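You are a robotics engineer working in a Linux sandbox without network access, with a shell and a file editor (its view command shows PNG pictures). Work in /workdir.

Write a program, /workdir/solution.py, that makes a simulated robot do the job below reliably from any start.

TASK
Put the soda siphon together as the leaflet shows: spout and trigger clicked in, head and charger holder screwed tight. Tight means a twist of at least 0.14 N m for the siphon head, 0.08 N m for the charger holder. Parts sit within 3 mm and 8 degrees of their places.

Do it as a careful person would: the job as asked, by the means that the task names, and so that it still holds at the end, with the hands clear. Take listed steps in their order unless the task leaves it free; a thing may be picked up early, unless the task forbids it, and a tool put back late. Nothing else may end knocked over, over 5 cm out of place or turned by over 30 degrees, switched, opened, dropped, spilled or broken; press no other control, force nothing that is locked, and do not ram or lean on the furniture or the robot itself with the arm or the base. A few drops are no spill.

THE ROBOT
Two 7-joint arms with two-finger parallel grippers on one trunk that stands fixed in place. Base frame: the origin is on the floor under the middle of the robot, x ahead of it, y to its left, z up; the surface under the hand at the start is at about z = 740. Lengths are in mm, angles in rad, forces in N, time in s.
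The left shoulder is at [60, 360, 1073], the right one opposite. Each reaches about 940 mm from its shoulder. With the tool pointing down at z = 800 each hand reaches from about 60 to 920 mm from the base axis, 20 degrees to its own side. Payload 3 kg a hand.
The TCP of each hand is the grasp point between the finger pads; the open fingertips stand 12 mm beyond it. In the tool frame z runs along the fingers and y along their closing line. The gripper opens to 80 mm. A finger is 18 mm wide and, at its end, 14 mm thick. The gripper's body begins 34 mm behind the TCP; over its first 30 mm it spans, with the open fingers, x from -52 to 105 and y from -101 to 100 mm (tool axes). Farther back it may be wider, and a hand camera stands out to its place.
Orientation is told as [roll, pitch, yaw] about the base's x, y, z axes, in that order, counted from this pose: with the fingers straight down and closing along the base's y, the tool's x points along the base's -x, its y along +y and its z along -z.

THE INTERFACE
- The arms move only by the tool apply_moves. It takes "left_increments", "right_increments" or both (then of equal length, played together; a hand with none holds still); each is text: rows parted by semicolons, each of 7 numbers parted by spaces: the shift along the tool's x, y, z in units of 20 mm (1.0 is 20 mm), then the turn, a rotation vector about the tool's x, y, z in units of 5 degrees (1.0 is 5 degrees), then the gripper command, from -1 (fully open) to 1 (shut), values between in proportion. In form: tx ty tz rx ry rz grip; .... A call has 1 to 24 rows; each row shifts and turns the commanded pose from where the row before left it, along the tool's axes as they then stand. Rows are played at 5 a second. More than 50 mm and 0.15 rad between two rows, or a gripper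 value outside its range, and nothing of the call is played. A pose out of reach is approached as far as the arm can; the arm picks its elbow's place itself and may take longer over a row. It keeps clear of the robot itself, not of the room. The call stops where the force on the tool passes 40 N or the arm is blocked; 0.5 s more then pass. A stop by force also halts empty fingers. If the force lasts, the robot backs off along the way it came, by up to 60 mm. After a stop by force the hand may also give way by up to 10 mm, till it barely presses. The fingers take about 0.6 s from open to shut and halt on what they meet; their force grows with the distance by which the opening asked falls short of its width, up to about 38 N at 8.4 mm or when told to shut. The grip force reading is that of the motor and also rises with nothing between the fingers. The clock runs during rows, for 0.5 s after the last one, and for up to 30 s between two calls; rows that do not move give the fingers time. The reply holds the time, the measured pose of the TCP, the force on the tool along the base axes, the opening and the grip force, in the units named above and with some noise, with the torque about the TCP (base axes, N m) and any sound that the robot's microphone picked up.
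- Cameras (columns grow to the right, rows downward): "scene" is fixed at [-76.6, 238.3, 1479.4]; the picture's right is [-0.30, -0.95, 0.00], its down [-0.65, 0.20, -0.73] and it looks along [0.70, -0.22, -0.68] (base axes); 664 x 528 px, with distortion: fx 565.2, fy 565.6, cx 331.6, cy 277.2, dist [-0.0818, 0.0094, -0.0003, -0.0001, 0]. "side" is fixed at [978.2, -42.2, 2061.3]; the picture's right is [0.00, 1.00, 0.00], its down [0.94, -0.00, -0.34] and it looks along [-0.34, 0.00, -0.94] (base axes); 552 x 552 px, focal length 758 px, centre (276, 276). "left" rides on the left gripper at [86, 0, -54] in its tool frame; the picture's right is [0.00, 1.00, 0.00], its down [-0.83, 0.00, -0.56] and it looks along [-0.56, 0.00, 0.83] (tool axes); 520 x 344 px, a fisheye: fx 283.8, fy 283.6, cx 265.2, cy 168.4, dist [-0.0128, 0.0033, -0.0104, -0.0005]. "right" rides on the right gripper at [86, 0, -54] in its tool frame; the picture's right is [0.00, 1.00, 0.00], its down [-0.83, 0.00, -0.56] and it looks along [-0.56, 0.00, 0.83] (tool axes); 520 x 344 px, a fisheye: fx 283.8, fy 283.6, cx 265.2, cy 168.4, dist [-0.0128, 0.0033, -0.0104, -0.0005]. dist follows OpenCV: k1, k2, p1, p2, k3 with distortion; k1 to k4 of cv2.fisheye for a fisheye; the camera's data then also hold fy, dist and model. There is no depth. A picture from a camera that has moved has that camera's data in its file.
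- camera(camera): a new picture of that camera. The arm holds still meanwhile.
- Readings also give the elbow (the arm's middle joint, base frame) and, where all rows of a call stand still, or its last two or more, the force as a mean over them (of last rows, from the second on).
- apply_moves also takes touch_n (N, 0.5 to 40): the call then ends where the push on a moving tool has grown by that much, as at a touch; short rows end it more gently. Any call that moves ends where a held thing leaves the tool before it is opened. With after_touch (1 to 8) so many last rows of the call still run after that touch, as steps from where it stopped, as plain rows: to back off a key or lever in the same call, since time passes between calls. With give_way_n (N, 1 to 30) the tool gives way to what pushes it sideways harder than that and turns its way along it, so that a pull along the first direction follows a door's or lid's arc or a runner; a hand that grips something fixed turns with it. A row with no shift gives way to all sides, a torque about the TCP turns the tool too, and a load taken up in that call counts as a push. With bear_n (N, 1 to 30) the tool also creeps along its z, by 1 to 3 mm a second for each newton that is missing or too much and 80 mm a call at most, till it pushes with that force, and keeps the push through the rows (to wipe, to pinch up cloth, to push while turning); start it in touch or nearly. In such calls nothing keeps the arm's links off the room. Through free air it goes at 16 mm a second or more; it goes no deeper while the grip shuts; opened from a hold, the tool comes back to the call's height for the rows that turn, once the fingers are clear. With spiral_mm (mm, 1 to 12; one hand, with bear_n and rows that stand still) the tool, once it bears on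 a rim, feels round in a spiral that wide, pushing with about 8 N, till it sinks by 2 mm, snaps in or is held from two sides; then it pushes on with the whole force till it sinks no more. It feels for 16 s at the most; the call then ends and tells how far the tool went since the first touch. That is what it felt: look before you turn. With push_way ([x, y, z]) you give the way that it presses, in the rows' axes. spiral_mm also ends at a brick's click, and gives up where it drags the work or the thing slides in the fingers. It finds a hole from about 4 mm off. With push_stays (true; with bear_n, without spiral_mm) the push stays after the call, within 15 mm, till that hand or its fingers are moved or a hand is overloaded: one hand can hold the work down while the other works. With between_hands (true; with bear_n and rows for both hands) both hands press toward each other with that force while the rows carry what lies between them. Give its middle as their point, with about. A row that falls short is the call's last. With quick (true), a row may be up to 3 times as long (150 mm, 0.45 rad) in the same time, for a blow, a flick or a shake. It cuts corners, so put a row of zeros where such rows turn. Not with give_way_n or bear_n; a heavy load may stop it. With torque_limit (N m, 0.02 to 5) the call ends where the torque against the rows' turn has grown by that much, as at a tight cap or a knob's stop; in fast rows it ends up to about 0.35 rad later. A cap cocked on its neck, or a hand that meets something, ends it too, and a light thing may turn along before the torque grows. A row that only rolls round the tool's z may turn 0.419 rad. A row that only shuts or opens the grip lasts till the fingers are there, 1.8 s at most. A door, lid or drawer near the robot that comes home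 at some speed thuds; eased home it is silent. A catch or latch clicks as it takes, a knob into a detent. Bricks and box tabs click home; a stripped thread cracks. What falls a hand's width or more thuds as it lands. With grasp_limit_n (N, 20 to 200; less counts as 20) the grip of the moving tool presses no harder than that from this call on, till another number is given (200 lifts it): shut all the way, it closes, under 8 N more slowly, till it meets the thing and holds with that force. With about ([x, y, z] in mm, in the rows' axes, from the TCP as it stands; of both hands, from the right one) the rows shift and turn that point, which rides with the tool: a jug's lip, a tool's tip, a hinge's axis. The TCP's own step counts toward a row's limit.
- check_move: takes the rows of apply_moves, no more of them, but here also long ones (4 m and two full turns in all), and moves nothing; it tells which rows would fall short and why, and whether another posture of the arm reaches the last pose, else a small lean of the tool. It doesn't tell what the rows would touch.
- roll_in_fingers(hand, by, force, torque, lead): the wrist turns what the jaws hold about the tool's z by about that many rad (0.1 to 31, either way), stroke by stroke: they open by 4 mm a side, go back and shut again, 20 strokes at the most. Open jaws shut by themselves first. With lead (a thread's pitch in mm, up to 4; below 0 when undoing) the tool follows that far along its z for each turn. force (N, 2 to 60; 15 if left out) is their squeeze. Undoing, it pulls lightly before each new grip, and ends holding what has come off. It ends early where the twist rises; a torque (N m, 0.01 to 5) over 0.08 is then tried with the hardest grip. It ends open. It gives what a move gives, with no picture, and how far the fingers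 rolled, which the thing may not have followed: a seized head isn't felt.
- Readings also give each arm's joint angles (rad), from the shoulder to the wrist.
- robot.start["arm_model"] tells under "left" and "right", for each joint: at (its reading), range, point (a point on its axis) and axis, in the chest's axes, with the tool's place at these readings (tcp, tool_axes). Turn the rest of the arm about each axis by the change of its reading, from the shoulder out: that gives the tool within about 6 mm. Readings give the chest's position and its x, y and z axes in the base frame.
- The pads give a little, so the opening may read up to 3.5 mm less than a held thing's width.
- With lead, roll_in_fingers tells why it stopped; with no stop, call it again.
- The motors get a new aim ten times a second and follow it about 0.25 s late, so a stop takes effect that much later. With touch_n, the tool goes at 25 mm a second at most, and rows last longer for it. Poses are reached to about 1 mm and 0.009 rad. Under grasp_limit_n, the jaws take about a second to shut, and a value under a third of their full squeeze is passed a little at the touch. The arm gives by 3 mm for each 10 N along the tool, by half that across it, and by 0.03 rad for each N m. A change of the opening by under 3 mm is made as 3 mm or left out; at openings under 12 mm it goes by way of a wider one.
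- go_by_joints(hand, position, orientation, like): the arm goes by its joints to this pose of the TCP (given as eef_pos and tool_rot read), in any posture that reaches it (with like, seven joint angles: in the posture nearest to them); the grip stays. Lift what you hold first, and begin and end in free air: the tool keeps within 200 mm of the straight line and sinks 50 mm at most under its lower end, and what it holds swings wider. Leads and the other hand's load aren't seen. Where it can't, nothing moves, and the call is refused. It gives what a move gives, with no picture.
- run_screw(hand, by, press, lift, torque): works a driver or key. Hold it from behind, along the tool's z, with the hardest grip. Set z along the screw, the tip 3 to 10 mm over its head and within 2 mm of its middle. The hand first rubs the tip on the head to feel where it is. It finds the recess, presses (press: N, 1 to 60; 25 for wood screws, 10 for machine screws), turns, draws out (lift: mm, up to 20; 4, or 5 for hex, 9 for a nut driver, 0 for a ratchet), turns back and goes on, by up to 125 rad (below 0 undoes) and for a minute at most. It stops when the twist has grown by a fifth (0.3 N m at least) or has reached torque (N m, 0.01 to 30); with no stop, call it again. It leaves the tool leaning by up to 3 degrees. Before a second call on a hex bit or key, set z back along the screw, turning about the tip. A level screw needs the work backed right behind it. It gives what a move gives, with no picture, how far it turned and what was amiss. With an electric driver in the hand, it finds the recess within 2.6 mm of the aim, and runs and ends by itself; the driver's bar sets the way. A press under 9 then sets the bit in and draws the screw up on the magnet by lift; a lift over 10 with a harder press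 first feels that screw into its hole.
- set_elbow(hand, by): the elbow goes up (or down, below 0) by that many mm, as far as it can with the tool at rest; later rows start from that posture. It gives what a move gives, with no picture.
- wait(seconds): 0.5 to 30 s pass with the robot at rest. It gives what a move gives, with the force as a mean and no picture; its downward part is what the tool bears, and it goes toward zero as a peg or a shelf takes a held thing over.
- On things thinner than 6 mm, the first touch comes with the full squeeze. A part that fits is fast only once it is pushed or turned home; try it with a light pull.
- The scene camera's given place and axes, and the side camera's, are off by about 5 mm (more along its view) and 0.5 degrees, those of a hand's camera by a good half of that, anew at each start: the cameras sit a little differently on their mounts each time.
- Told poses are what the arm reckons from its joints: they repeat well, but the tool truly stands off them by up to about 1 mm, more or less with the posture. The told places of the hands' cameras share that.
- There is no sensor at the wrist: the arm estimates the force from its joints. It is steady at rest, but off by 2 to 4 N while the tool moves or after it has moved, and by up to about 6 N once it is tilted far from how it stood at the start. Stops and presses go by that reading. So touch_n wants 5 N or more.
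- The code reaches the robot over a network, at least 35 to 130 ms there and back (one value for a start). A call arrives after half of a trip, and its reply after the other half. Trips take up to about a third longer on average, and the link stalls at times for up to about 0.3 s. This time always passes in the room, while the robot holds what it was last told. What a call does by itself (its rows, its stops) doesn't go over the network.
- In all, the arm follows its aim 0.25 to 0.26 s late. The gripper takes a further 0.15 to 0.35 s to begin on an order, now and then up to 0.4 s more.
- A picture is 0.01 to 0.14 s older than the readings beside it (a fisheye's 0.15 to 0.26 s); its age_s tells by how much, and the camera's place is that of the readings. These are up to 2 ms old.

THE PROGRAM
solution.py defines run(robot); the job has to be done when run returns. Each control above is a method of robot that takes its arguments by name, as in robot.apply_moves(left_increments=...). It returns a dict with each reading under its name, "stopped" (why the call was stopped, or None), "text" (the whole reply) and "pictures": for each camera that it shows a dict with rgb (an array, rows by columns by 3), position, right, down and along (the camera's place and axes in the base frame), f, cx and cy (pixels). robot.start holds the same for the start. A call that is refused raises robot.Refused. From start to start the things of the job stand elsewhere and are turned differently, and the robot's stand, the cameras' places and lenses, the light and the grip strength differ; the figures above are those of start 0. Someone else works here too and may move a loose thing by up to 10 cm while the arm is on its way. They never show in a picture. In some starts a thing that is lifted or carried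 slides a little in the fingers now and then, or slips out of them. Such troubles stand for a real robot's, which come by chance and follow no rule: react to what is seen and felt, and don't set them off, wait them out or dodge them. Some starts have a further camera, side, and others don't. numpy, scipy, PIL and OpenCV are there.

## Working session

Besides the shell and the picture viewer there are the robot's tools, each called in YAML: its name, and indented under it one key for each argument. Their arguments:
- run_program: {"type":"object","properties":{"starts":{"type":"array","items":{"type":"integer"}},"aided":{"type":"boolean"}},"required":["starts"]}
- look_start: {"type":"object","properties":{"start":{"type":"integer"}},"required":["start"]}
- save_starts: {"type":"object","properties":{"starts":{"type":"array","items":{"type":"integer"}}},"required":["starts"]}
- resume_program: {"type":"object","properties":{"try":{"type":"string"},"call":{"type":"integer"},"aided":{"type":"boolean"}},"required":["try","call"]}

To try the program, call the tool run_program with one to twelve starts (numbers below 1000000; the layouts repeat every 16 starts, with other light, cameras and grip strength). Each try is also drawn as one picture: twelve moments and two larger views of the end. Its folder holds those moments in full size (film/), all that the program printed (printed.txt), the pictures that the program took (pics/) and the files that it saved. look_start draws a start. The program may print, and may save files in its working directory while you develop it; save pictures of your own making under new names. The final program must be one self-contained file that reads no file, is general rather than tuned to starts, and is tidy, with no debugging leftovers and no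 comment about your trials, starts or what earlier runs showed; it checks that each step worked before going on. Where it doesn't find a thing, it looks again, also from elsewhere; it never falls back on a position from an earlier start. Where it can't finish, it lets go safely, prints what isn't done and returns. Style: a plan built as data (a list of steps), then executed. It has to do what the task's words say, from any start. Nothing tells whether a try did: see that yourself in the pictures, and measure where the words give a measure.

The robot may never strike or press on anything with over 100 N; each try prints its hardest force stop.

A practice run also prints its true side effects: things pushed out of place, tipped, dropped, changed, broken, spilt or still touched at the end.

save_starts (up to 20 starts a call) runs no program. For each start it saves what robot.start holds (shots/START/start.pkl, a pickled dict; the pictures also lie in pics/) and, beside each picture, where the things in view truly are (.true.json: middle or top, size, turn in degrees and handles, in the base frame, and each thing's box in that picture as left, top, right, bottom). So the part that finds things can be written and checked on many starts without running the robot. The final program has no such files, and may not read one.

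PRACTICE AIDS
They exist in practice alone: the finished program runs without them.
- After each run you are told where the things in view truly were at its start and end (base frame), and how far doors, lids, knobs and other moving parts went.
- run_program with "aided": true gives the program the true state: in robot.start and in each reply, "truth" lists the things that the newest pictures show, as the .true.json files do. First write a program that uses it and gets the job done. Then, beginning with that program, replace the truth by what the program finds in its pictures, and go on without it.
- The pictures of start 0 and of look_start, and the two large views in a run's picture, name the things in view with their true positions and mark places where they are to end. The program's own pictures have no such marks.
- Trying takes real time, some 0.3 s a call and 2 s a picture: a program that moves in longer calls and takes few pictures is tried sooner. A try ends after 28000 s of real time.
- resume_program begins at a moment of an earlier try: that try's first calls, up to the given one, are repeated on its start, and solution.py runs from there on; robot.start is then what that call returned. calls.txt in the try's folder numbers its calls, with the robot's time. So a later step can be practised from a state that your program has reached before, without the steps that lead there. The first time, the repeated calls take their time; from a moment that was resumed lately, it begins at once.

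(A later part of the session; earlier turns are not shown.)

```bash
cd /workdir && cat src/z_plan.py && cat dbg.py && cat lg.sh
```

```text
# ---------------------------------------------------------------- the plan

ATTEMPTS = 12


@dataclass(frozen=True)
class Step:
    text: str
    action: object
    parts: tuple = ()


PLAN = [
    Step("find the parts", Fitter.survey),
    Step("put the sleeve into the bottle's neck", Fitter.put_in, ("sleeve",)),
    Step("put the seal into the neck", Fitter.put_in, ("seal",)),
    Step("put the dip tube through the seal", Fitter.put_in, ("tube",)),
    *(Step(f"have the {name} within easy reach", Fitter.make_handy, (name,))
      for name in ("spout", "trigger", "charger", "holder")),
    Step("set the head on the neck", Fitter.put_in, ("head",)),
    Step("screw the head tight", Fitter.screw, ("head",)),
    Step("click the spout in", Fitter.put_in, ("spout",)),
    Step("click the trigger in", Fitter.put_in, ("trigger",)),
    Step("stand the charger in the head", Fitter.put_in, ("charger",)),
    Step("set the holder over the charger", Fitter.put_in, ("holder",)),
    Step("screw the holder tight", Fitter.screw, ("holder",)),
]
LAST_STEP = Step("take the hands clear", Fitter.clear_away)


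def carry_out(step, fitter):
    """Tries a step until it has worked, now and then from a new grip; tells whether it has."""
    fitter.start_afresh()
    for attempt in range(ATTEMPTS):
        try:
            if attempt:
                fitter.recover(new_grip=attempt % 3 == 0)
            step.action(fitter, *step.parts)
            return True
        except Trouble as trouble:
            print(f"Trying to {step.text}: {trouble}")
    return False


def run(robot):
    fitter = Fitter(Porter(Scout(Pilot(Body(robot), Scene()))))
    undone = list(itertools.dropwhile(lambda step: carry_out(step, fitter), PLAN))
    if not carry_out(LAST_STEP, fitter):
        undone.append(LAST_STEP)
    print("Not done: " + "; ".join(step.text for step in undone) if undone else "The siphon is put together.")


# ---- development logging
import pickle, time, traceback, os
np.set_printoptions(precision=1, suppress=True, linewidth=220)
class D:
    n = 0; data = []; f = None; body = None; depth = 0; truth = {}; tag = ''; t0 = 0
_NAMES = {'siphon bottle':'bottle','white filler sleeve':'sleeve','orange seal':'seal','dip tube':'tube','soda charger':'charger','siphon head':'head','steel spout':'spout','red trigger':'trigger','charger holder':'holder','drying block':'block'}
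def L(*a):
    if D.f is None: D.f = open('log.txt', 'w')
    print(*a, file=D.f, flush=True)
def _P(T):
    return f"{T[:3,3]} z{np.round(T[:3,2],2).tolist()} yaw{bearing(T[:3,0]):.1f}"
_call = Body.call
def call(self, control, **a):
    D.n += 1; D.body = self
    try: r = _call(self, control, **a)
    except Refusal as e:
        D.n -= 1; L(D.n, 'REFUSED', str(e)[:400], {k: np.round(v, 2).tolist() for k, v in a.items() if k in ('like', 'position', 'orientation')}); raise
    if control == 'camera':
        D.pic = r
    elif control != 'wait' or a['seconds'] != 0.5:
        hs = [h for h in HANDS if f'{h}_increments' in a or a.get('hand') == h] or HANDS
        opt = {k: v for k, v in a.items() if 'incre' not in k and k not in ('like','position','orientation','hand','push_way')}
        for h in hs:
            rows = a.get(f'{h}_increments', '').count(';') + 1
            L(f"{D.n} t{r['clock']:.0f} {control[:2]}{rows}", ' '.join(f'{k[:5]}={v}' for k, v in opt.items()), h[0], self.tool(h)[:3,3], np.degrees(r[h+'_tool_rot']), 'F', r[h+'_ft_force'], 'Mz', r[h+'_moment'][2], 'op', r[h+'_opening'], 'q7', round(r[h+'_joint angles'][6], 2), 'STOP ' + r['stopped'][:130] if r['stopped'] else '')
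        known = ('clock','chest','left_','right_','left joints','right joints','stopped in')
        for line in r['text'].split('\n'):
            if line.strip() and not line.startswith(known): L('     |', line[:200])
    for t in r.get('truth') or []:
        n = _NAMES.get(t['name'])
        if n:
            v = (t['centre'], t['yaw'], t['tilt'], t['foot_top_z'])
            if D.truth.get(n) != v: L('     T', n, *v)
            D.truth[n] = v
    return r
Body.call = call
_look = Body.look
def look(self, h):
    v = _look(self, h); v.n = D.n; v.fits = []
    L(D.n, 'look', h[0], 'view', len(D.data))
    D.data.append(dict(hand=h, tag=D.tag, n=D.n, pic=v.picture, tool=v.tool, frame=v.frame, opening=v.opening, truth=D.pic.get('truth'), fits=v.fits))
    return v
Body.look = look
def _trace(cls, name, show=None):
    old = getattr(cls, name)
    def new(self, *a, **k):
        L('>' * (D.depth + 1), name, *[x for x in a if isinstance(x, (str, int))]); D.depth += 1; t = time.process_time()
        try: r = old(self, *a, **k)
        except Trouble as e:
            if not hasattr(e, 'seen'): e.seen = 1; L('!!', name, e)
            raise
        finally: D.depth -= 1
        if show: L('   =', name, show(self, r, *a), f'cpu{time.process_time()-t:.0f}')
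        return r
    setattr(cls, name, new)
def _tilt(T): return round(angle_between(T[:3,2], -Z))
_trace(Scout, 'survey', lambda s, r: f"table {s.scene.table:.1f} " + ' '.join(f"{n}{carry(p, SHAPES[n].middle)}" for n, p in s.scene.places.items()))
_trace(Scout, 'spot', lambda s, r, n, *a: r and _P(s.scene.places[n]))
_trace(Scout, 'confirm', lambda s, r, *a: _P(r))
_trace(Scout, 'watch', lambda s, r, h, p, t: f"{norm((s.body.tool(OTHER[h]) @ CAMERA_MOUNT)[:3,3] - p):.0f}")
_trace(Porter, 'plan_pick', lambda s, r, p: f"{p.name} {r.route.hand} tilt {_tilt(r.route.poses[-1])} merit {r.route.merit:.1f} {r.merit:.1f} w{r.grip.width} final {r.grip.final} firm {r.grip.firm}")
_trace(Porter, 'any_pick', lambda s, r, n: r.route and f"{n} {r.route.hand} tilt {_tilt(r.route.poses[-1])} merit {r.route.merit:.1f} w{r.grip.width} firm {r.grip.firm} at {carry(r.grip.pose, (0, 0, 8))}")
_trace(Porter, 'plan_drop', lambda s, r, *a: f"{_P(r.poses[-1])} merit {r.merit:.1f}")
for _n in ('take', 'hand_over', 'set_down', 'let_go'): _trace(Porter, _n)
for _n in ('insert', 'press', 'visit', 'snap', 'withdraw', 'recover'): _trace(Fitter, _n)
_trace(Fitter, 'align', lambda s, r, h, p: f"floor {r[1]} tool {_P(r[0])} change {(r[0]-p)[:3,3]} {np.degrees(rotation_between(p, r[0]))}")
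_trace(Fitter, 'lower', lambda s, r, *a: r)
_trace(Fitter, 'stroke', lambda s, r, h, n: f"{r} turned {s.turned[n]:.0f}")
_misfit = Fitter.misfit
def misfit(self, n, p):
    r = _misfit(self, n, p); L('   = misfit', n, r); return r
Fitter.misfit = misfit
_SH = {id(s): n for n, s in SHAPES.items()}
_track = track
def track(shape, starts, shifts, views, *a, **k):
    r = _track(shape, starts, shifts, views, *a, **k); n = _SH[id(shape)]
    L(f'   track {n} {r.score:.2f} mid {carry(r.place, shape.middle)} {_P(r.place)} moved {(r.place - starts[0])[:3,3]} {np.degrees(rotation_between(starts[0], r.place))}')
    for v in views: getattr(v, 'fits', []).append((n, r.place))
    return r
_judged = judged
def judged(name, found, views, blockers):
    r = _judged(name, found, views, blockers)
    if len(views) <= 2:
        L(f'   judged {name} {found.score:.2f} {r.score:.2f}')
        if len(views) == 1: getattr(views[0], 'fits', []).append((name, r.place))
    return r
_carry_out = carry_out
def _state(f):
    sc, b, p, k = f.scene, f.body, f.pilot, f.scout
    return dict(table=sc.table, places=sc.places, away=sc.away, siphon=sc.siphon, clutter=[(c.frame, c.half) for c in sc.clutter], mounts=b.mounts, offsets=b.offsets, errors=b.errors, asked=b.asked,
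                loads={h: l and (l.name, vars(l.grip)) for h, l in p.loads.items()}, parked=p.parked, exits=p.exits, middle=k.middle, ground=k.ground, turned=f.turned,
                sight={n: [(v.n if hasattr(v, 'n') else 0, v.picture, v.hand, v.tool, v.opening) for v in V[:4]] for n, V in k.sightings.items() if n not in sc.siphon}, start={k: v for k, v in b.robot.start.items() if k != 'pictures'})
def carry_out(step, fitter):
    D.tag = step.text; L(f'==== {step.text} (after call {D.n})')
    if step is not PLAN[0]: pickle.dump(_state(fitter), open(f'state{D.n}.pkl', 'wb'))
    r = _carry_out(step, fitter)
    return r
_run = run
def _resumed(robot, path, index):
    st = pickle.load(open(path, 'rb'))
    for k in st['start']:
        if k not in robot.start: robot.start[k] = st['start'][k]
    f = Fitter(Porter(Scout(Pilot(Body(robot), Scene(st['table'], st['places'], st['away'], st['siphon'], [Solid(*c) for c in st['clutter']])))))
    b = f.body; b.mounts, b.offsets, b.errors, b.asked = st['mounts'], st['offsets'], st['errors'], st['asked']
    f.pilot.loads = {h: l and Load(l[0], Grip(**l[1])) for h, l in st['loads'].items()}; f.pilot.parked = st['parked']; f.pilot.exits = st['exits']
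    f.scout.middle, f.scout.ground, f.turned = st['middle'], st['ground'], st['turned']
    f.scout.sightings = {n: [View(p, h, t, o, b.mounts[h]) for _, p, h, t, o in V] for n, V in st['sight'].items()}
    for step in PLAN[index[0]:index[1]]:
        if not carry_out(step, f): break
    carry_out(LAST_STEP, f)
def run(robot):
    t = time.process_time()
    try:
        if 'RESUME' in globals(): _resumed(robot, *RESUME)
        else: _run(robot)
    except Exception:
        L(traceback.format_exc()); print(traceback.format_exc()[-900:])
    finally:
        print(f"calls {D.n} clock {D.body.readings['clock']:.0f} cpu {time.process_time()-t:.0f} views {len(D.data)}")
        pickle.dump(D.data, open('data.pkl', 'wb'))
#!/bin/bash
# lg.sh run from to  : log lines between calls
awk -v a=$2 -v b=$3 '{ if ($1 ~ /^[0-9]+$/) n=$1; if (n>=a && n<=b) print }' runs/$1/log.txt | sed -e 's/  */ /g' -e 's/\[ /[/g' -e 's/ \]/]/g' -e 's/stopped in row//' -e 's/the force on the tool changed.*/touch/' -e 's/the torque grew.*/torque/' | cut -c1-${4:-190}
```

```bash
cd /workdir && cat src/a_geometry.py src/b_shapes.py src/b_things.py
```

```text
"""Puts the soda siphon together with two arms and their hand cameras."""

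import copy
import itertools
from dataclasses import dataclass, field, replace
from functools import cache, cached_property

import cv2
import numpy as np
from numpy.linalg import inv as inverse
from scipy import ndimage
from scipy.spatial import ConvexHull
from scipy.spatial.transform import Rotation

# ---------------------------------------------------------------- geometry
# A pose is a 4 x 4 matrix; lengths are in mm.

X, Y, Z = np.eye(3)
HANDS = ("left", "right")
OTHER = {"left": "right", "right": "left"}
TOOL_DOWN = np.diag([-1.0, 1.0, -1.0])


class Trouble(Exception):
    """A step did not work; it may be tried again."""


class Refusal(Trouble):
    """The robot would not take a call, and nothing moved."""


def norm(v):
    return np.sqrt(np.einsum("...k,...k->...", v, v))


def unit(v):
    v = np.asarray(v, float)
    return v / np.maximum(norm(v), 1e-12)[..., None]


def pose(position=(0, 0, 0), axes=np.eye(3)):
    out = np.eye(4)
    out[:3, :3], out[:3, 3] = axes, position
    return out


def shift(x=0.0, y=0.0, z=0.0):
    return pose((x, y, z))


def turn(axis, degrees):
    return pose(axes=Rotation.from_rotvec(unit(axis) * np.radians(degrees)).as_matrix())


def nudge(six):
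    """The pose of a shift and a rotation vector."""
    return pose(six[:3], Rotation.from_rotvec(six[3:]).as_matrix())


def raised(frames, height):
    frames = np.array(frames)
    frames[..., 2, 3] += height
    return frames


def carry(frame, points):
    return np.asarray(points, float) @ frame[:3, :3].T + frame[:3, 3]


def axes_zy(z, y):
    z = unit(z)
    y = unit(y - z * np.dot(y, z))
    return np.column_stack([np.cross(y, z), y, z])


def heading(degrees):
    return np.array([np.cos(np.radians(degrees)), np.sin(np.radians(degrees)), 0.0])


def bearing(v):
    return np.degrees(np.arctan2(v[1], v[0]))


def angle_between(a, b):
    return np.degrees(np.arccos(np.clip(np.dot(unit(a), unit(b)), -1, 1)))


def rotation_between(a, b):
    """The rotation vector that takes pose a to pose b, in a's axes."""
    return Rotation.from_matrix(a[:3, :3].T @ b[:3, :3]).as_rotvec()


def between(a, b, step, angle):
    """Evenly spaced poses from a (left out) to b."""
    spin, way = rotation_between(a, b), b[:3, 3] - a[:3, 3]
    count = int(max(1, np.ceil(norm(way) / step), np.ceil(norm(spin) / angle)))
    return [pose(a[:3, 3] + way * s, a[:3, :3] @ Rotation.from_rotvec(spin * s).as_matrix())
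            for s in np.arange(1, count + 1) / count]


def lattice(low, high, step):
    lines = [np.linspace(a, b, int(np.ceil((b - a) / step)) + 1) for a, b in zip(low, high)]
    return np.stack(np.meshgrid(*lines, indexing="ij"), -1).reshape(-1, len(lines))


@dataclass
class Solid:
    """A box, or a cylinder along z, about the origin of its frame."""
    frame: np.ndarray
    half: tuple
    round: bool = False

    def distance(self, points):
        x, y, z = np.abs(np.tensordot(self.frame[:3, :3], points - self.frame[:3, 3], (0, -1)))
        across = [np.hypot(x, y) - self.half[0]] if self.round else [x - self.half[0], y - self.half[1]]
        over = np.array(across + [z - self.half[2]])
        return np.sqrt(np.sum(np.maximum(over, 0) ** 2, 0)) + np.minimum(over.max(0), 0)

    def hides(self, points, eye, shrink=0.5):
        """Whether it stands between each point and the eye."""
        start = (points - self.frame[:3, 3]) @ self.frame[:3, :3]
        way = (eye - points) @ self.frame[:3, :3]
        way = np.where(np.abs(way) < 1e-9, 1e-9, way)
        half = np.maximum(np.array(self.half) - shrink, 0.01)
        a, b = (-half - start) / way, (half - start) / way
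        enter, leave = np.minimum(a, b).max(1), np.maximum(a, b).min(1)
        if self.round:
            square = np.sum(way[:, :2] ** 2, 1)
            middle = -np.sum(start[:, :2] * way[:, :2], 1) / square
            spread = np.sqrt(np.maximum(middle ** 2 - (np.sum(start[:, :2] ** 2, 1) - half[0] ** 2) / square, 0))
            enter, leave = np.maximum(enter, middle - spread), np.minimum(leave, middle + spread)
        return (leave > np.maximum(enter, 0)) & (enter < 1)

    def moved(self, frame):
        return Solid(frame @ self.frame, self.half, self.round)

    def grown(self, margin):
        return Solid(self.frame, tuple(np.add(self.half, margin)), self.round)

    def balls(self, radius):
        """Balls (x, y, z, r) that fill it."""
        radius = min(radius, *self.half)
        inner = np.array(self.half) - radius
        points = lattice(-inner, inner, radius * 1.3)
        if self.round:
            points[:, :2] *= (inner[0] / np.maximum(norm(points[:, :2]), max(inner[0], 1e-9)))[:, None]
        return np.column_stack([carry(self.frame, points), np.full(len(points), radius)])


def box(low, high, frame=np.eye(4)):
    low, high = np.array(low, float), np.array(high, float)
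    return Solid(frame @ pose((low + high) / 2), tuple((high - low) / 2))


def cylinder(radius, bottom, top, frame=np.eye(4)):
    return Solid(frame @ shift(z=(bottom + top) / 2), (radius, radius, (top - bottom) / 2), True)


# ---------------------------------------------------------------- shapes and the edges that they show

def spaced(length, spacing):
    count = max(1, int(round(length / spacing)))
    return (np.arange(count) + 0.5) / count


class Shape:
    """A rigid body of blocks and turned pieces."""

    def __init__(self, spacing=2.0):
        self.spacing = spacing
        self.hull = []
        self.core = []
        self.creases = np.zeros((0, 4, 3))
        self.flanks = np.zeros((0, 9))

    def crease(self, frame, points, *directions):
        """Adds edge points, with the edge's direction and the normals of the faces on both sides."""
        rows = [carry(frame, points)] + [np.broadcast_to(d, np.shape(points)) @ frame[:3, :3].T for d in directions]
        self.creases = np.concatenate([self.creases, np.stack(rows, 1)])

    def block(self, low, high, frame=np.eye(4), solid=True):
        corners, axes = np.array([low, high], float), np.eye(3)
        for along, i, j in itertools.product(range(3), (0, 1), (0, 1)):
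            length = high[along] - low[along]
            u, v = (along + 1) % 3, (along + 2) % 3
            if length > 0 and all(k or high[w] > low[w] for k, w in ((i, u), (j, v))):
                points = (np.outer(low[along] + length * spaced(length, self.spacing), axes[along])
                          + corners[i, u] * axes[u] + corners[j, v] * axes[v])
                faces = (axes[u] * (2 * i - 1), axes[v] * (2 * j - 1)) if solid else (Z, Z)
                self.crease(frame, points, axes[along], *faces)
        if solid:
            self.hull.append(box(low, high, frame))
            self.core.append(self.hull[-1])
        return self

    def slot(self, middle, size):
        """The rim of a square hole in a top face."""
        half = np.array([size[0], size[1], 0]) / 2
        return self.block(middle - half, middle + half, solid=False)

    def ring(self, radius, z, frame=np.eye(4), faces=((0, 1), (0, 1))):
        angles = 2 * np.pi * spaced(2 * np.pi * radius, self.spacing)
        out = np.column_stack([np.cos(angles), np.sin(angles), 0 * angles])
        self.crease(frame, radius * out + z * Z, np.cross(Z, out), *[r * out + up * Z for r, up in faces])
        return self

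    def turned(self, profile, frame=np.eye(4)):
        """A piece turned about z; its profile (radius, z) runs round the outside from bottom to top."""
        profile = np.array(profile, float)
        normals = unit(np.diff(profile, axis=0)[:, ::-1] * [1, -1])
        for corner, before, after in zip(profile[1:], normals, normals[1:]):
            self.ring(*corner, frame, (before, after))
        for a, b, normal in zip(profile, profile[1:], normals):
            if b[1] > a[1]:
                self.hull.append(cylinder(max(a[0], b[0]), a[1], b[1], frame))
                self.core.append(cylinder(min(a[0], b[0]), a[1], b[1], frame))
                rows = [np.r_[carry(frame, z * Z), frame[:3, 2], r, normal]
                        for r, z in a + np.outer(spaced(norm(b - a), self.spacing), b - a)]
                self.flanks = np.vstack([self.flanks, rows])
        return self

    def hollowed(self, radius, depth):
        """Lets its top piece be looked into."""
        piece = self.core.pop()
        outer, top = piece.half[0], piece.frame[2, 3] + piece.half[2]
        self.core.append(cylinder(outer, top - 2 * piece.half[2], top - depth))
        self.core += [box((radius, -0.32 * outer, top - depth - 1), (outer - 1, 0.32 * outer, top), turn(Z, angle))
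                      for angle in range(0, 360, 36)]
        return self

    def edges(self, eye):
        """The edges seen from a point in the shape's frame: points, directions, and which are outlines."""
        points, along, one, other = self.creases.transpose(1, 0, 2)
        sight = unit(eye - points)
        facing = np.stack([np.sum(one * sight, 1), np.sum(other * sight, 1)])
        agree = np.sum(one * other, 1)
        outline = (facing.max(0) > 0) & (facing.min(0) <= 0)
        seen = outline | ((facing.min(0) > 0.15) & ((agree < 0.8) | (agree > 0.9999)))
        found = [(points[seen], along[seen], outline[seen])]
        centre, axis, (radius, out, up) = self.flanks[:, :3], self.flanks[:, 3:6], self.flanks[:, 6:].T
        height = np.sum((eye - centre) * axis, 1)
        flat = eye - centre - height[:, None] * axis
        cosine = (radius - up * height / out) / np.maximum(norm(flat), 1e-6)
        seen = np.abs(cosine) < 0.98
        for side in (-1, 1):
            sine = side * np.sqrt(np.maximum(1 - cosine ** 2, 0))
            spoke = cosine[:, None] * unit(flat) + sine[:, None] * np.cross(axis, unit(flat))
            found.append(((centre + radius[:, None] * spoke)[seen], (out[:, None] * axis - up[:, None] * spoke)[seen],
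                          seen[seen]))
        points, along, outline = (np.concatenate(column) for column in zip(*found))
        seen = np.ones(len(points), bool)
        for solid in self.core:
            seen &= ~solid.hides(points, eye)
        return points[seen], along[seen], outline[seen]

    @cached_property
    def balls(self):
        return np.vstack([solid.balls(8) for solid in self.hull])

    @cached_property
    def points(self):
        return self.creases[:, 0]

    @cached_property
    def middle(self):
        return (self.points.min(0) + self.points.max(0)) / 2

    @cached_property
    def size(self):
        return np.ptp(self.points, axis=0)

    def resting(self, up):
        """Its pose on the plane z = 0 with the given side up and its middle over the origin."""
        axes = axes_zy(up, Y if abs(up[1]) < 0.8 else X).T
        return pose(np.r_[-(axes @ self.middle)[:2], -(self.points @ axes[2]).min()], axes)


# ---------------------------------------------------------------- the things of the job
# Each shape has z up as it sits in the finished siphon; spout and trigger point along their y.

NECK_TOP = 180.0
WING_TOP = 42.0
BOSS_TOP = 56.0
TENON = 12.0
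PLATE_TOP = 8.0
LEAFLET_LENGTH = 310.0
SOCKETS = {"spout": shift(0, 33, WING_TOP), "trigger": shift(0, -35, WING_TOP) @ turn(Z, 180)}
TUBE_HOLE = shift(55, 45, PLATE_TOP)
SPOUT_PIPE = shift(0, 7, 11) @ turn(X, -90)
SPOUT_END = SPOUT_PIPE @ shift(z=24.5) @ turn(X, -47)
LEVER = shift(0, 7, 13.3) @ turn(X, 15)
DOME = [(8.9 * np.cos(a), 56.3 + 8.7 * np.sin(a)) for a in np.radians([0, 18, 36, 54, 72])]

SHAPES = {
    "bottle": Shape(3).turned([(0, 0), (44.7, 0), (44.7, 125.4), (38, 144), (29.1, 154.8), (19.6, 164.2),
                               (19.6, NECK_TOP), (15.7, NECK_TOP), (15.7, 171)]).hollowed(15.7, 9),
    "block": (Shape(4).block((-80, -70, 0), (80, 70, PLATE_TOP)).block((-80, 20, PLATE_TOP), (80, 70, 40))
              .block((-46, -56, PLATE_TOP), (-24, -34, 22)).block((25, -58, PLATE_TOP), (45, -32, 22))
              .ring(10.5, 40, shift(0, 45)).ring(9.4, 40, shift(-55, 45))),
    "sleeve": Shape(1.5).turned([(0, 0), (9.9, 0), (9.9, 60), (15, 60), (15, 63), (6.3, 63), (6.3, 50)]),
    "seal": Shape(1.5).turned([(0, 0), (14.9, 0), (14.9, 9), (5.8, 9), (5.8, 0)]),
    "tube": Shape(2).turned([(0, 0), (4.5, 0), (4.5, 168.5), (8.9, 168.5), (8.9, 182), (0, 182)]),
    "head": (Shape(1.5).turned([(0, 0), (24.4, 0), (24.9, 40), (10.7, 42.5), (10.7, BOSS_TOP), (6.4, BOSS_TOP),
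                                (4.7, 54)])
             .block((-8.2, 24.5, 22.4), (8.2, 41.2, WING_TOP)).slot(SOCKETS["spout"][:3, 3], (8.7, 8.7))
             .block((-6.7, -45.2, 22.4), (6.7, -24.5, WING_TOP)).slot(SOCKETS["trigger"][:3, 3], (5.6, 12.7))),
    "spout": (Shape(1.2).block((-6.6, -6.6, 0), (6.6, 6.6, 16.6)).block((-3.8, -3.8, -11.8), (3.8, 3.8, 0))
              .turned([(3.5, 0), (3.5, 24.5)], SPOUT_PIPE).turned([(3.5, 0), (3.5, 16), (0, 16)], SPOUT_END)),
    "trigger": (Shape(1.2).block((-6.5, -7.3, 0), (6.5, 7.3, 16.9)).block((-2.4, -5.8, -TENON), (2.4, 5.8, 0))
                .block((-7.2, 0, -2.3), (7.2, 39.1, 2.3), LEVER)),
    "charger": Shape(1.5).turned([(0, 0), (4.2, 0), (4.2, 10.2), (8.9, 20.2)] + DOME + [(0, 65)]),
    "holder": Shape(2).turned([(11.3, 10), (11.3, 0), (14.8, 0), (14.8, 70.3), (11.3, 75), (0, 75)]),
}

ROUND = ("bottle", "sleeve", "seal", "tube", "charger", "holder")

# Turns that leave a thing looking much the same.
TWINS = {"head": [turn(Z, 180)], "holder": [shift(z=75) @ turn(Y, 180) @ turn(Z, 180)]}

# Which way is up, in a thing's own axes: as it is laid out, and as it may lie after a fall.
USUAL_RESTS = dict.fromkeys(SHAPES, [Z]) | {
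    "spout": [(side, -0.085, 0) for side in (-1, 1)],
    "trigger": [(side, -0.015, 0.075) for side in (-1, 1)],
    "tube": [(1, 0, 0.026)],
    "holder": [X],
}
FALLEN_RESTS = dict.fromkeys(SHAPES, []) | {
    "sleeve": [(1, 0, 0.085), -Z],
    "head": [-Z] + [(x * a, y * b, z) for x, y, z in ((0.92, 0.39, 0), (0.7, 0.255, -0.664))
                    for a in (-1, 1) for b in (-1, 1)],
    "spout": [(0, -0.362, -0.932), Y],
    "trigger": [(0, 0.167, -0.986), (0, -0.643, 0.766)],
    "charger": [X],
    "holder": [Z, -Z],
}

# The ranges of View.looks on each thing.
ANY = (-9, 9)
RED = [(0.56, 9), (-9, 0.32), ANY, ANY]
STEEL = [(-0.1, 0.27), ANY, (-0.8, 9), (0.48, 9)]
PAINTS = {
    "bottle": [(-9, -0.12), ANY, ANY, ANY],
    "block": [(0.26, 0.55), (0.25, 0.6), ANY, ANY],
    "sleeve": [(-0.1, 0.14), (-9, 0.2), (0, 9), ANY],
    "seal": [(0.5, 9), (0.36, 9), ANY, ANY],
    "tube": [(-0.1, 0.2), (-9, 0.28), ANY, (0.4, 9)],
    "head": [(-0.1, 0.2), (-9, 0.2), (-9, -0.6), ANY],
    "spout": STEEL, "trigger": RED, "charger": STEEL, "holder": RED,
}
PAINT_BLUR = (0.16, 0.16, 0.4, 0.5)


@dataclass
class Joint:
    """How a part sits on the thing that takes it. Heights count from where it ends."""
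    host: str
    home: np.ndarray
    clear: float  # the height at which its lower end is level with the siphon's top
    rim: float  # the height at which its lower end meets the narrow way in
    loose: float  # the greatest height at which it may be let go
    rest: float = 0.0  # the height at which it stops until it is pushed or turned home
    press: float = 0.0  # a fingertip's push, in N, that helps it home
    pitch: float = 0.0


JOINTS = {
    "sleeve": Joint("bottle", shift(z=111), 69, 60, 25, press=6),
    "seal": Joint("bottle", shift(z=174), 6, 6, 7, press=10),
    "tube": Joint("bottle", shift(z=14.5), 168.5, 168.5, 25, press=6),
    "head": Joint("bottle", shift(z=165), 32, 15, 7, rest=6, pitch=2),
    "spout": Joint("head", SOCKETS["spout"], TENON, TENON, 3, rest=2.2, press=26),
    "trigger": Joint("head", SOCKETS["trigger"], TENON, TENON, 3, rest=2.2, press=26),
    "charger": Joint("head", shift(z=46), 10, 10, 2),
    "holder": Joint("head", shift(z=44), 67, 12, 6, rest=4.5, pitch=1.5),
}


@dataclass
class Pinch:
    """A place at which a part can be taken."""
    point: tuple
    line: np.ndarray  # the closing line; on a round part it may be turned about the axis
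    width: float
    pads: list  # where the point may lie on the pads, as the tool's x and z
    lean: float = -1.0  # how far the hand may lean for putting the part in with this pinch


CLEARANCE = 13.0  # how much wider than a part the fingers open
CORNERS = [(-4, 8), (4, 8)]
EDGES = [(side * x, z) for x, z in ((5.5, 7), (5.5, 8.5), (6.5, 10)) for side in (-1, 1)]
PINCHES = {
    "sleeve": [Pinch((0, 0, 61.5), Y, 30, [(0, 7)], 60),
               Pinch((0, 0, 40), Y, 19.8, [(0, 7)] + CORNERS), Pinch((0, 0, 10), Y, 19.8, [(0, 4)])],
    "seal": [Pinch((0, 0, 6.5), Y, 29.8, [(0, 9.5), (-4, 9.5), (4, 9.5), (-1, 12), (1, 12)], 0)],
    "tube": [Pinch((0, 0, 175), Y, 17.8, [(0, 6)] + CORNERS, 60)],
    "head": [Pinch((0, 0, 28), X, 49.8, [(0, 2), (0, 7)], 45),
             Pinch((0, 35, 32), X, 16.4, [(0, 7)]), Pinch((0, -37, 32), X, 13.4, [(0, 7)]),
             Pinch((0, 21, 21), Z, 42, [(0, 7)]), Pinch((0, -21, 21), Z, 42, [(0, 7)])],
    "spout": [Pinch((0, 0, 9), X, 13.4, [(0, 6), (0, 9)], 45),
              Pinch((0, 0, -6), Y, 7.6, EDGES), Pinch((0, 0, -6), X, 7.6, [(0, 7)]),
              Pinch((0, -1, 2.4), Z, 28.4, [(0, 7)] + EDGES)],
    "trigger": [Pinch((0, -4, 9), X, 13.6, [(0, 6), (0, 9)], 45),
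                Pinch((0, 0, -6), Y, 11.6, EDGES), Pinch((0, 0, -6), X, 4.8, [(0, 7)]),
                Pinch((0, -2, 2.4), Z, 28.9, [(0, 7)] + EDGES)],
    "charger": [Pinch((0, 0, 48), Y, 17.8, [(0, 4), (0, 8)] + CORNERS, 60)],
    "holder": [Pinch((0, 0, 58), Y, 29.6, [(0, 4), (0, 8)], 60), Pinch((0, 0, 14), Y, 29.6, [(0, 4)])],
}
GENTLE = {"sleeve": 20, "seal": 20, "tube": 20}


@dataclass(frozen=True)
class Grip:
    """A pose of the tool in a part's frame. Grips of one kind differ by a turn about a round part's axis."""
    pose: np.ndarray
    width: float
    kind: int = -1
    cost: float = 0.0
    final: bool = False  # the part can be put in with it
    firm: bool = True  # the part stays as it lay when the fingers shut

    @property
    def span(self):
        return self.width + CLEARANCE


@dataclass
class Load:
    """A part in a hand."""
    name: str
    grip: Grip

    @property
    def seat(self):
        """The part's pose in the tool's frame."""
        return inverse(self.grip.pose)
```

```bash
cd /workdir && cat src/c_arm.py src/d_body.py
```

```text
# ---------------------------------------------------------------- the arms' shape and reach

FINGERTIP = 12.0
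WRIST_BACK, WRIST_ASIDE = 207.0, 88.0
EASY_STRETCH, FULL_STRETCH = 700.0, 718.0
HAND_BODY = [box((-22, -103, -116), (22, 103, -35)), box((-53, -19, -92), (-20, 19, -50)),
             box((68, -17, -90), (108, 17, -50)), box((20, -12, -108), (75, 12, -70)),
             cylinder(34, -120, -92)]
HAND_BALLS = np.vstack([solid.balls(11) for solid in HAND_BODY])
FINGER = [box((-9, 0, -9), (9, 14, FINGERTIP)), box((-10, 6, -22), (10, 21, -9)), box((-11, 12, -37), (11, 27, -20))]
FINGER_BALLS = np.vstack([solid.balls(radius) for solid, radius in zip(FINGER, (2.5, 4, 5))])


def finger_solids(opening):
    return [solid.moved(turn(Z, side) @ shift(y=opening / 2)) for side in (0, 180) for solid in FINGER]


def finger_balls(opening):
    one = FINGER_BALLS + [0, opening / 2, 0, 0]
    return np.vstack([one, one * [1, -1, 1, 1]])


def carry_balls(frames, balls):
    """Balls riding on each of several frames."""
    frames = np.asarray(frames)
    centres = balls[:, :3] @ frames[:, :3, :3].transpose(0, 2, 1) + frames[:, None, :3, 3]
    return np.concatenate([centres, np.broadcast_to(balls[:, 3:], centres.shape[:2] + (1,))], -1)


class Arm:
    """Kinematics of one arm, for many postures at once."""

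    def __init__(self, model, chest):
        self.at = np.array(model["at"])
        self.low, self.high = np.array(model["range"]).T
        self.points = carry(chest, model["point"])
        self.axes = unit(np.array(model["axis"]) @ chest[:3, :3].T)
        tool_axes = np.array(model["tool_axes"]).T
        self.tool = chest @ pose(model["tcp"], axes_zy(tool_axes[:, 2], tool_axes[:, 1]))
        self.shoulder = self.points[0]
        self.cross = np.array([np.cross(axis, np.eye(3)).T for axis in self.axes])
        self.link_balls = self.shape()
        self.foot = cylinder(140, -400, 140, pose(self.shoulder))

    def shape(self):
        """Balls round the links, by the joint that carries them."""
        def rod(a, b, radius):
            count = int(norm(b - a) // 45) + 2
            return np.column_stack([np.linspace(a, b, count), np.full(count, radius)])

        point, axis = self.points, self.axes
        forearm = axis[4] * np.sign(np.dot(axis[4], point[4] - point[3]))
        wrist, back = point[4], -self.tool[:3, 2]
        flange = self.tool[:3, 3] + 160 * back
        outward = np.sign(self.shoulder[1])
        bulge = wrist - 80 * outward * axis[5] * np.sign(axis[5, 1])
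        return {2: np.vstack([rod((point[1] + point[2]) / 2, point[2], 68),
                              rod(point[3] - 55 * axis[3], point[3] + 55 * axis[3], 64)]),
                4: np.vstack([rod(wrist - 384 * forearm, wrist - 200 * forearm, 60),
                              rod(wrist - 200 * forearm, bulge - 90 * forearm, 50), rod(bulge - 90 * forearm, bulge, 50)]),
                5: np.vstack([rod(wrist, flange + 47 * back, 56), rod(flange, flange + 90 * back, 48)]),
                6: np.r_[carry(self.tool, (0, 58 * outward, -140)), 32][None]}

    def chain(self, joints):
        """How each link has moved from the model's posture."""
        moved, links = np.tile(np.eye(4), (len(joints), 1, 1)), []
        for angle, cross, point in zip((joints - self.at).T, self.cross, self.points):
            step = np.tile(np.eye(4), (len(joints), 1, 1))
            step[:, :3, :3] += np.sin(angle)[:, None, None] * cross + (1 - np.cos(angle))[:, None, None] * (cross @ cross)
            step[:, :3, 3] = point - step[:, :3, :3] @ point
            moved = moved @ step
            links.append(moved)
        return links

    def tools(self, joints):
        return self.chain(np.atleast_2d(joints))[-1] @ self.tool

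    def balls(self, joints):
        links = self.chain(np.atleast_2d(joints))
        return np.concatenate([carry_balls(links[j], balls) for j, balls in self.link_balls.items()], 1)

    def margin(self, joints):
        """How far the postures are from the joints' ends and from a stretched elbow, in rad."""
        room = np.minimum(joints - self.low, self.high - joints)
        room[..., 3] = np.minimum(room[..., 3], joints[..., 3] - 0.52)
        return room.min(-1)

    def stretch(self, tools):
        """About how far the wrist is from the shoulder at each pose of the tool."""
        way = tools[:, :3, 3] - WRIST_BACK * tools[:, :3, 2] - self.shoulder
        along = np.sum(way * tools[:, :3, 2], 1)
        return np.hypot(along, norm(way - along[:, None] * tools[:, :3, 2]) - WRIST_ASIDE)

    def within_reach(self, tools):
        """The poses, drawn level toward the shoulder as far as need be."""
        tools = np.array(tools)
        for _ in range(4):
            back = unit((self.shoulder - tools[:, :3, 3]) * [1, 1, 0])
            tools[:, :3, 3] += back * np.maximum(self.stretch(tools) - EASY_STRETCH, 0)[:, None]
        return tools

    def roll_room(self, joints):
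        """How many degrees the tool can roll back and on."""
        rooms = np.degrees([joints[6] - self.low[6], self.high[6] - joints[6]]) - 12
        return rooms if np.dot(self.axes[6], self.tool[:3, 2]) > 0 else rooms[::-1]

    def elbow_up(self, targets):
        """A rough posture for each target, with the elbow up."""
        joints = np.tile([0.0, 0.3, 0.0, 1.6, 0.0, 1.3, 0.0], (len(targets), 1))
        way = targets[:, :3, 3] - WRIST_BACK * targets[:, :3, 2] - self.shoulder
        joints[:, 0] = np.arctan2(way[:, 1], way[:, 0]) * np.sign(self.axes[0, 2])
        links = self.chain(joints)
        have = links[6] @ self.tool
        roll = np.arctan2(np.sum(targets[:, :3, 0] * have[:, :3, 1], -1), np.sum(targets[:, :3, 0] * have[:, :3, 0], -1))
        middle = (self.low[6] + self.high[6]) / 2
        roll *= np.sign(np.dot(self.axes[6], self.tool[:3, 2]))
        joints[:, 6] = (roll - middle + np.pi) % (2 * np.pi) - np.pi + middle
        return np.clip(joints, self.low + 0.05, self.high - 0.05)

    def solve(self, targets, seeds=None, rounds=40):
        """Postures for the targets, and which of them are reached."""
        targets = np.asarray(targets)
        joints = self.elbow_up(targets) if seeds is None else np.array(np.broadcast_to(seeds, (len(targets), 7)))
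        low, high = self.low + 0.03, self.high - 0.03
        low[3] = 0.5
        for index in range(rounds + 1):
            links = np.stack(self.chain(joints), 1)
            have = links[:, 6] @ self.tool
            spin = Rotation.from_matrix(targets[:, :3, :3] @ have[:, :3, :3].transpose(0, 2, 1)).as_rotvec()
            error = np.hstack([(targets[:, :3, 3] - have[:, :3, 3]) / 300, spin])
            if index == rounds or (index > 5 and np.abs(error).max() < 1e-4):
                break
            axes = np.einsum("njab,jb->nja", links[:, :, :3, :3], self.axes)
            points = np.einsum("njab,jb->nja", links[:, :, :3, :3], self.points) + links[:, :, :3, 3]
            jacobian = np.concatenate([np.cross(axes, have[:, None, :3, 3] - points) / 300, axes], 2)
            solver = jacobian @ np.linalg.inv(jacobian.transpose(0, 2, 1) @ jacobian + 2e-3 * np.eye(6))
            wish = np.maximum(low + 0.3 - joints, 0) - np.maximum(joints - high + 0.3, 0)
            wish[:, 2] -= 0.3 * joints[:, 2]
            wish *= seeds is None and index < rounds - 12
            step = wish + np.einsum("njk,nk->nj", solver, error - np.einsum("njk,nj->nk", jacobian, wish))
            joints = np.clip(joints + step / np.maximum(1, np.abs(step).max(1, keepdims=True) / 0.35), low, high)
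        return joints, (norm(error[:, :3]) < 1 / 300) & (norm(error[:, 3:]) < 0.005)


# ---------------------------------------------------------------- the robot's controls

CAMERA_MOUNT = pose((86.3, 0, -54.3), np.column_stack([Y, unit((-0.827, 0, -0.562)), unit((-0.562, 0, 0.827))]))
WIDEST = 80.0
MOST_ROWS = 24


def camera_at(position, target, down):
    """The tool's pose that puts its camera at a position, looking at a target."""
    along = unit(np.subtract(target, position))
    return pose(position, axes_zy(along, down)) @ inverse(CAMERA_MOUNT)


class Body:
    """The robot's controls in terms of poses, with its newest readings."""

    def __init__(self, robot):
        self.robot = robot
        self.readings = dict(robot.start)
        chest = pose(robot.start["chest position"], np.array(robot.start["chest axes"]).T)
        self.arms = {hand: Arm(robot.start["arm_model"][hand], chest) for hand in HANDS}
        self.sounds = []
        self.asked = dict.fromkeys(HANDS, WIDEST)
        self.mounts = dict.fromkeys(HANDS, CAMERA_MOUNT)
        self.offsets = dict.fromkeys(HANDS, np.zeros(3))
        self.errors = dict.fromkeys(HANDS, (np.zeros(3), np.eye(3)))

    def call(self, control, **arguments):
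        try:
            reply = getattr(self.robot, control)(**arguments)
        except self.robot.Refused as refusal:
            raise Refusal(f"{control} was refused: {refusal}") from refusal
        self.readings.update(reply)
        self.sounds += [line for line in reply["text"].splitlines() if line.startswith("heard")]
        return reply

    def told(self, hand):
        axes = Rotation.from_euler("xyz", self.readings[f"{hand}_tool_rot"]).as_matrix()
        return pose(self.readings[f"{hand}_eef_pos"], axes @ TOOL_DOWN)

    def tool(self, hand):
        told, (way, spin) = self.told(hand), self.errors[hand]
        return pose(told[:3, 3] + way + self.offsets[hand], spin @ told[:3, :3])

    def look(self, hand):
        """Takes a picture; the camera's place also tells the tool's pose more finely than the readings."""
        self.call("wait", seconds=0.5)
        picture = self.call("camera", camera=hand)["pictures"][hand]
        tool = pose(picture["position"], axes_zy(picture["along"], picture["down"])) @ inverse(CAMERA_MOUNT)
        told = self.told(hand)
        self.errors[hand] = (tool[:3, 3] - told[:3, 3], tool[:3, :3] @ told[:3, :3].T)
        return View(picture, hand, self.tool(hand), self.opening(hand), self.mounts[hand])

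    def joints(self, hand):
        return np.array(self.readings[f"{hand}_joint angles"], float)

    def opening(self, hand):
        return self.readings[f"{hand}_opening"]

    def force(self, hand):
        return np.array(self.readings[f"{hand}_ft_force"], float)

    def play(self, hand, steps, **options):
        """Plays steps (poses, each in the frame of the one before); tells why they stopped."""
        grip = 1 - 2 * self.asked[hand] / WIDEST
        rows = [np.r_[step[:3, 3] / 20, np.degrees(rotation_between(np.eye(4), step)) / 5, grip] for step in steps]
        for first in range(0, len(rows), MOST_ROWS):
            text = "; ".join(" ".join(f"{value:.4f}" for value in row) for row in rows[first:first + MOST_ROWS])
            stopped = self.call("apply_moves", **{f"{hand}_increments": text}, **options)["stopped"]
            if stopped:
                return stopped
        return None

    def follow(self, hand, targets, step=40.0, angle=0.14, **options):
        """Goes in straight lines through the targets."""
        path = [self.tool(hand)]
        for target in targets:
            path += between(path[-1], target, step, angle)
        return self.play(hand, [inverse(a) @ b for a, b in zip(path, path[1:])], **options)

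    def rest(self, hand, rows=1, **options):
        return self.play(hand, [np.eye(4)] * rows, **options)

    def roll(self, hand, degrees, step=22.5, **options):
        count = int(max(1, np.ceil(abs(degrees) / step)))
        return self.play(hand, [turn(Z, degrees / count)] * count, **options)

    def jaws(self, hand, opening, **options):
        self.asked[hand] = float(np.clip(opening, 0, WIDEST))
        return self.rest(hand, **options)

    def swing(self, hand, target, joints):
        """Goes to the target by the joints."""
        angles = Rotation.from_matrix(target[:3, :3] @ TOOL_DOWN).as_euler("xyz")
        return self.call("go_by_joints", hand=hand, position=(target[:3, 3] - self.offsets[hand]).tolist(),
                         orientation=angles.tolist(), like=np.asarray(joints).tolist())["stopped"]
```

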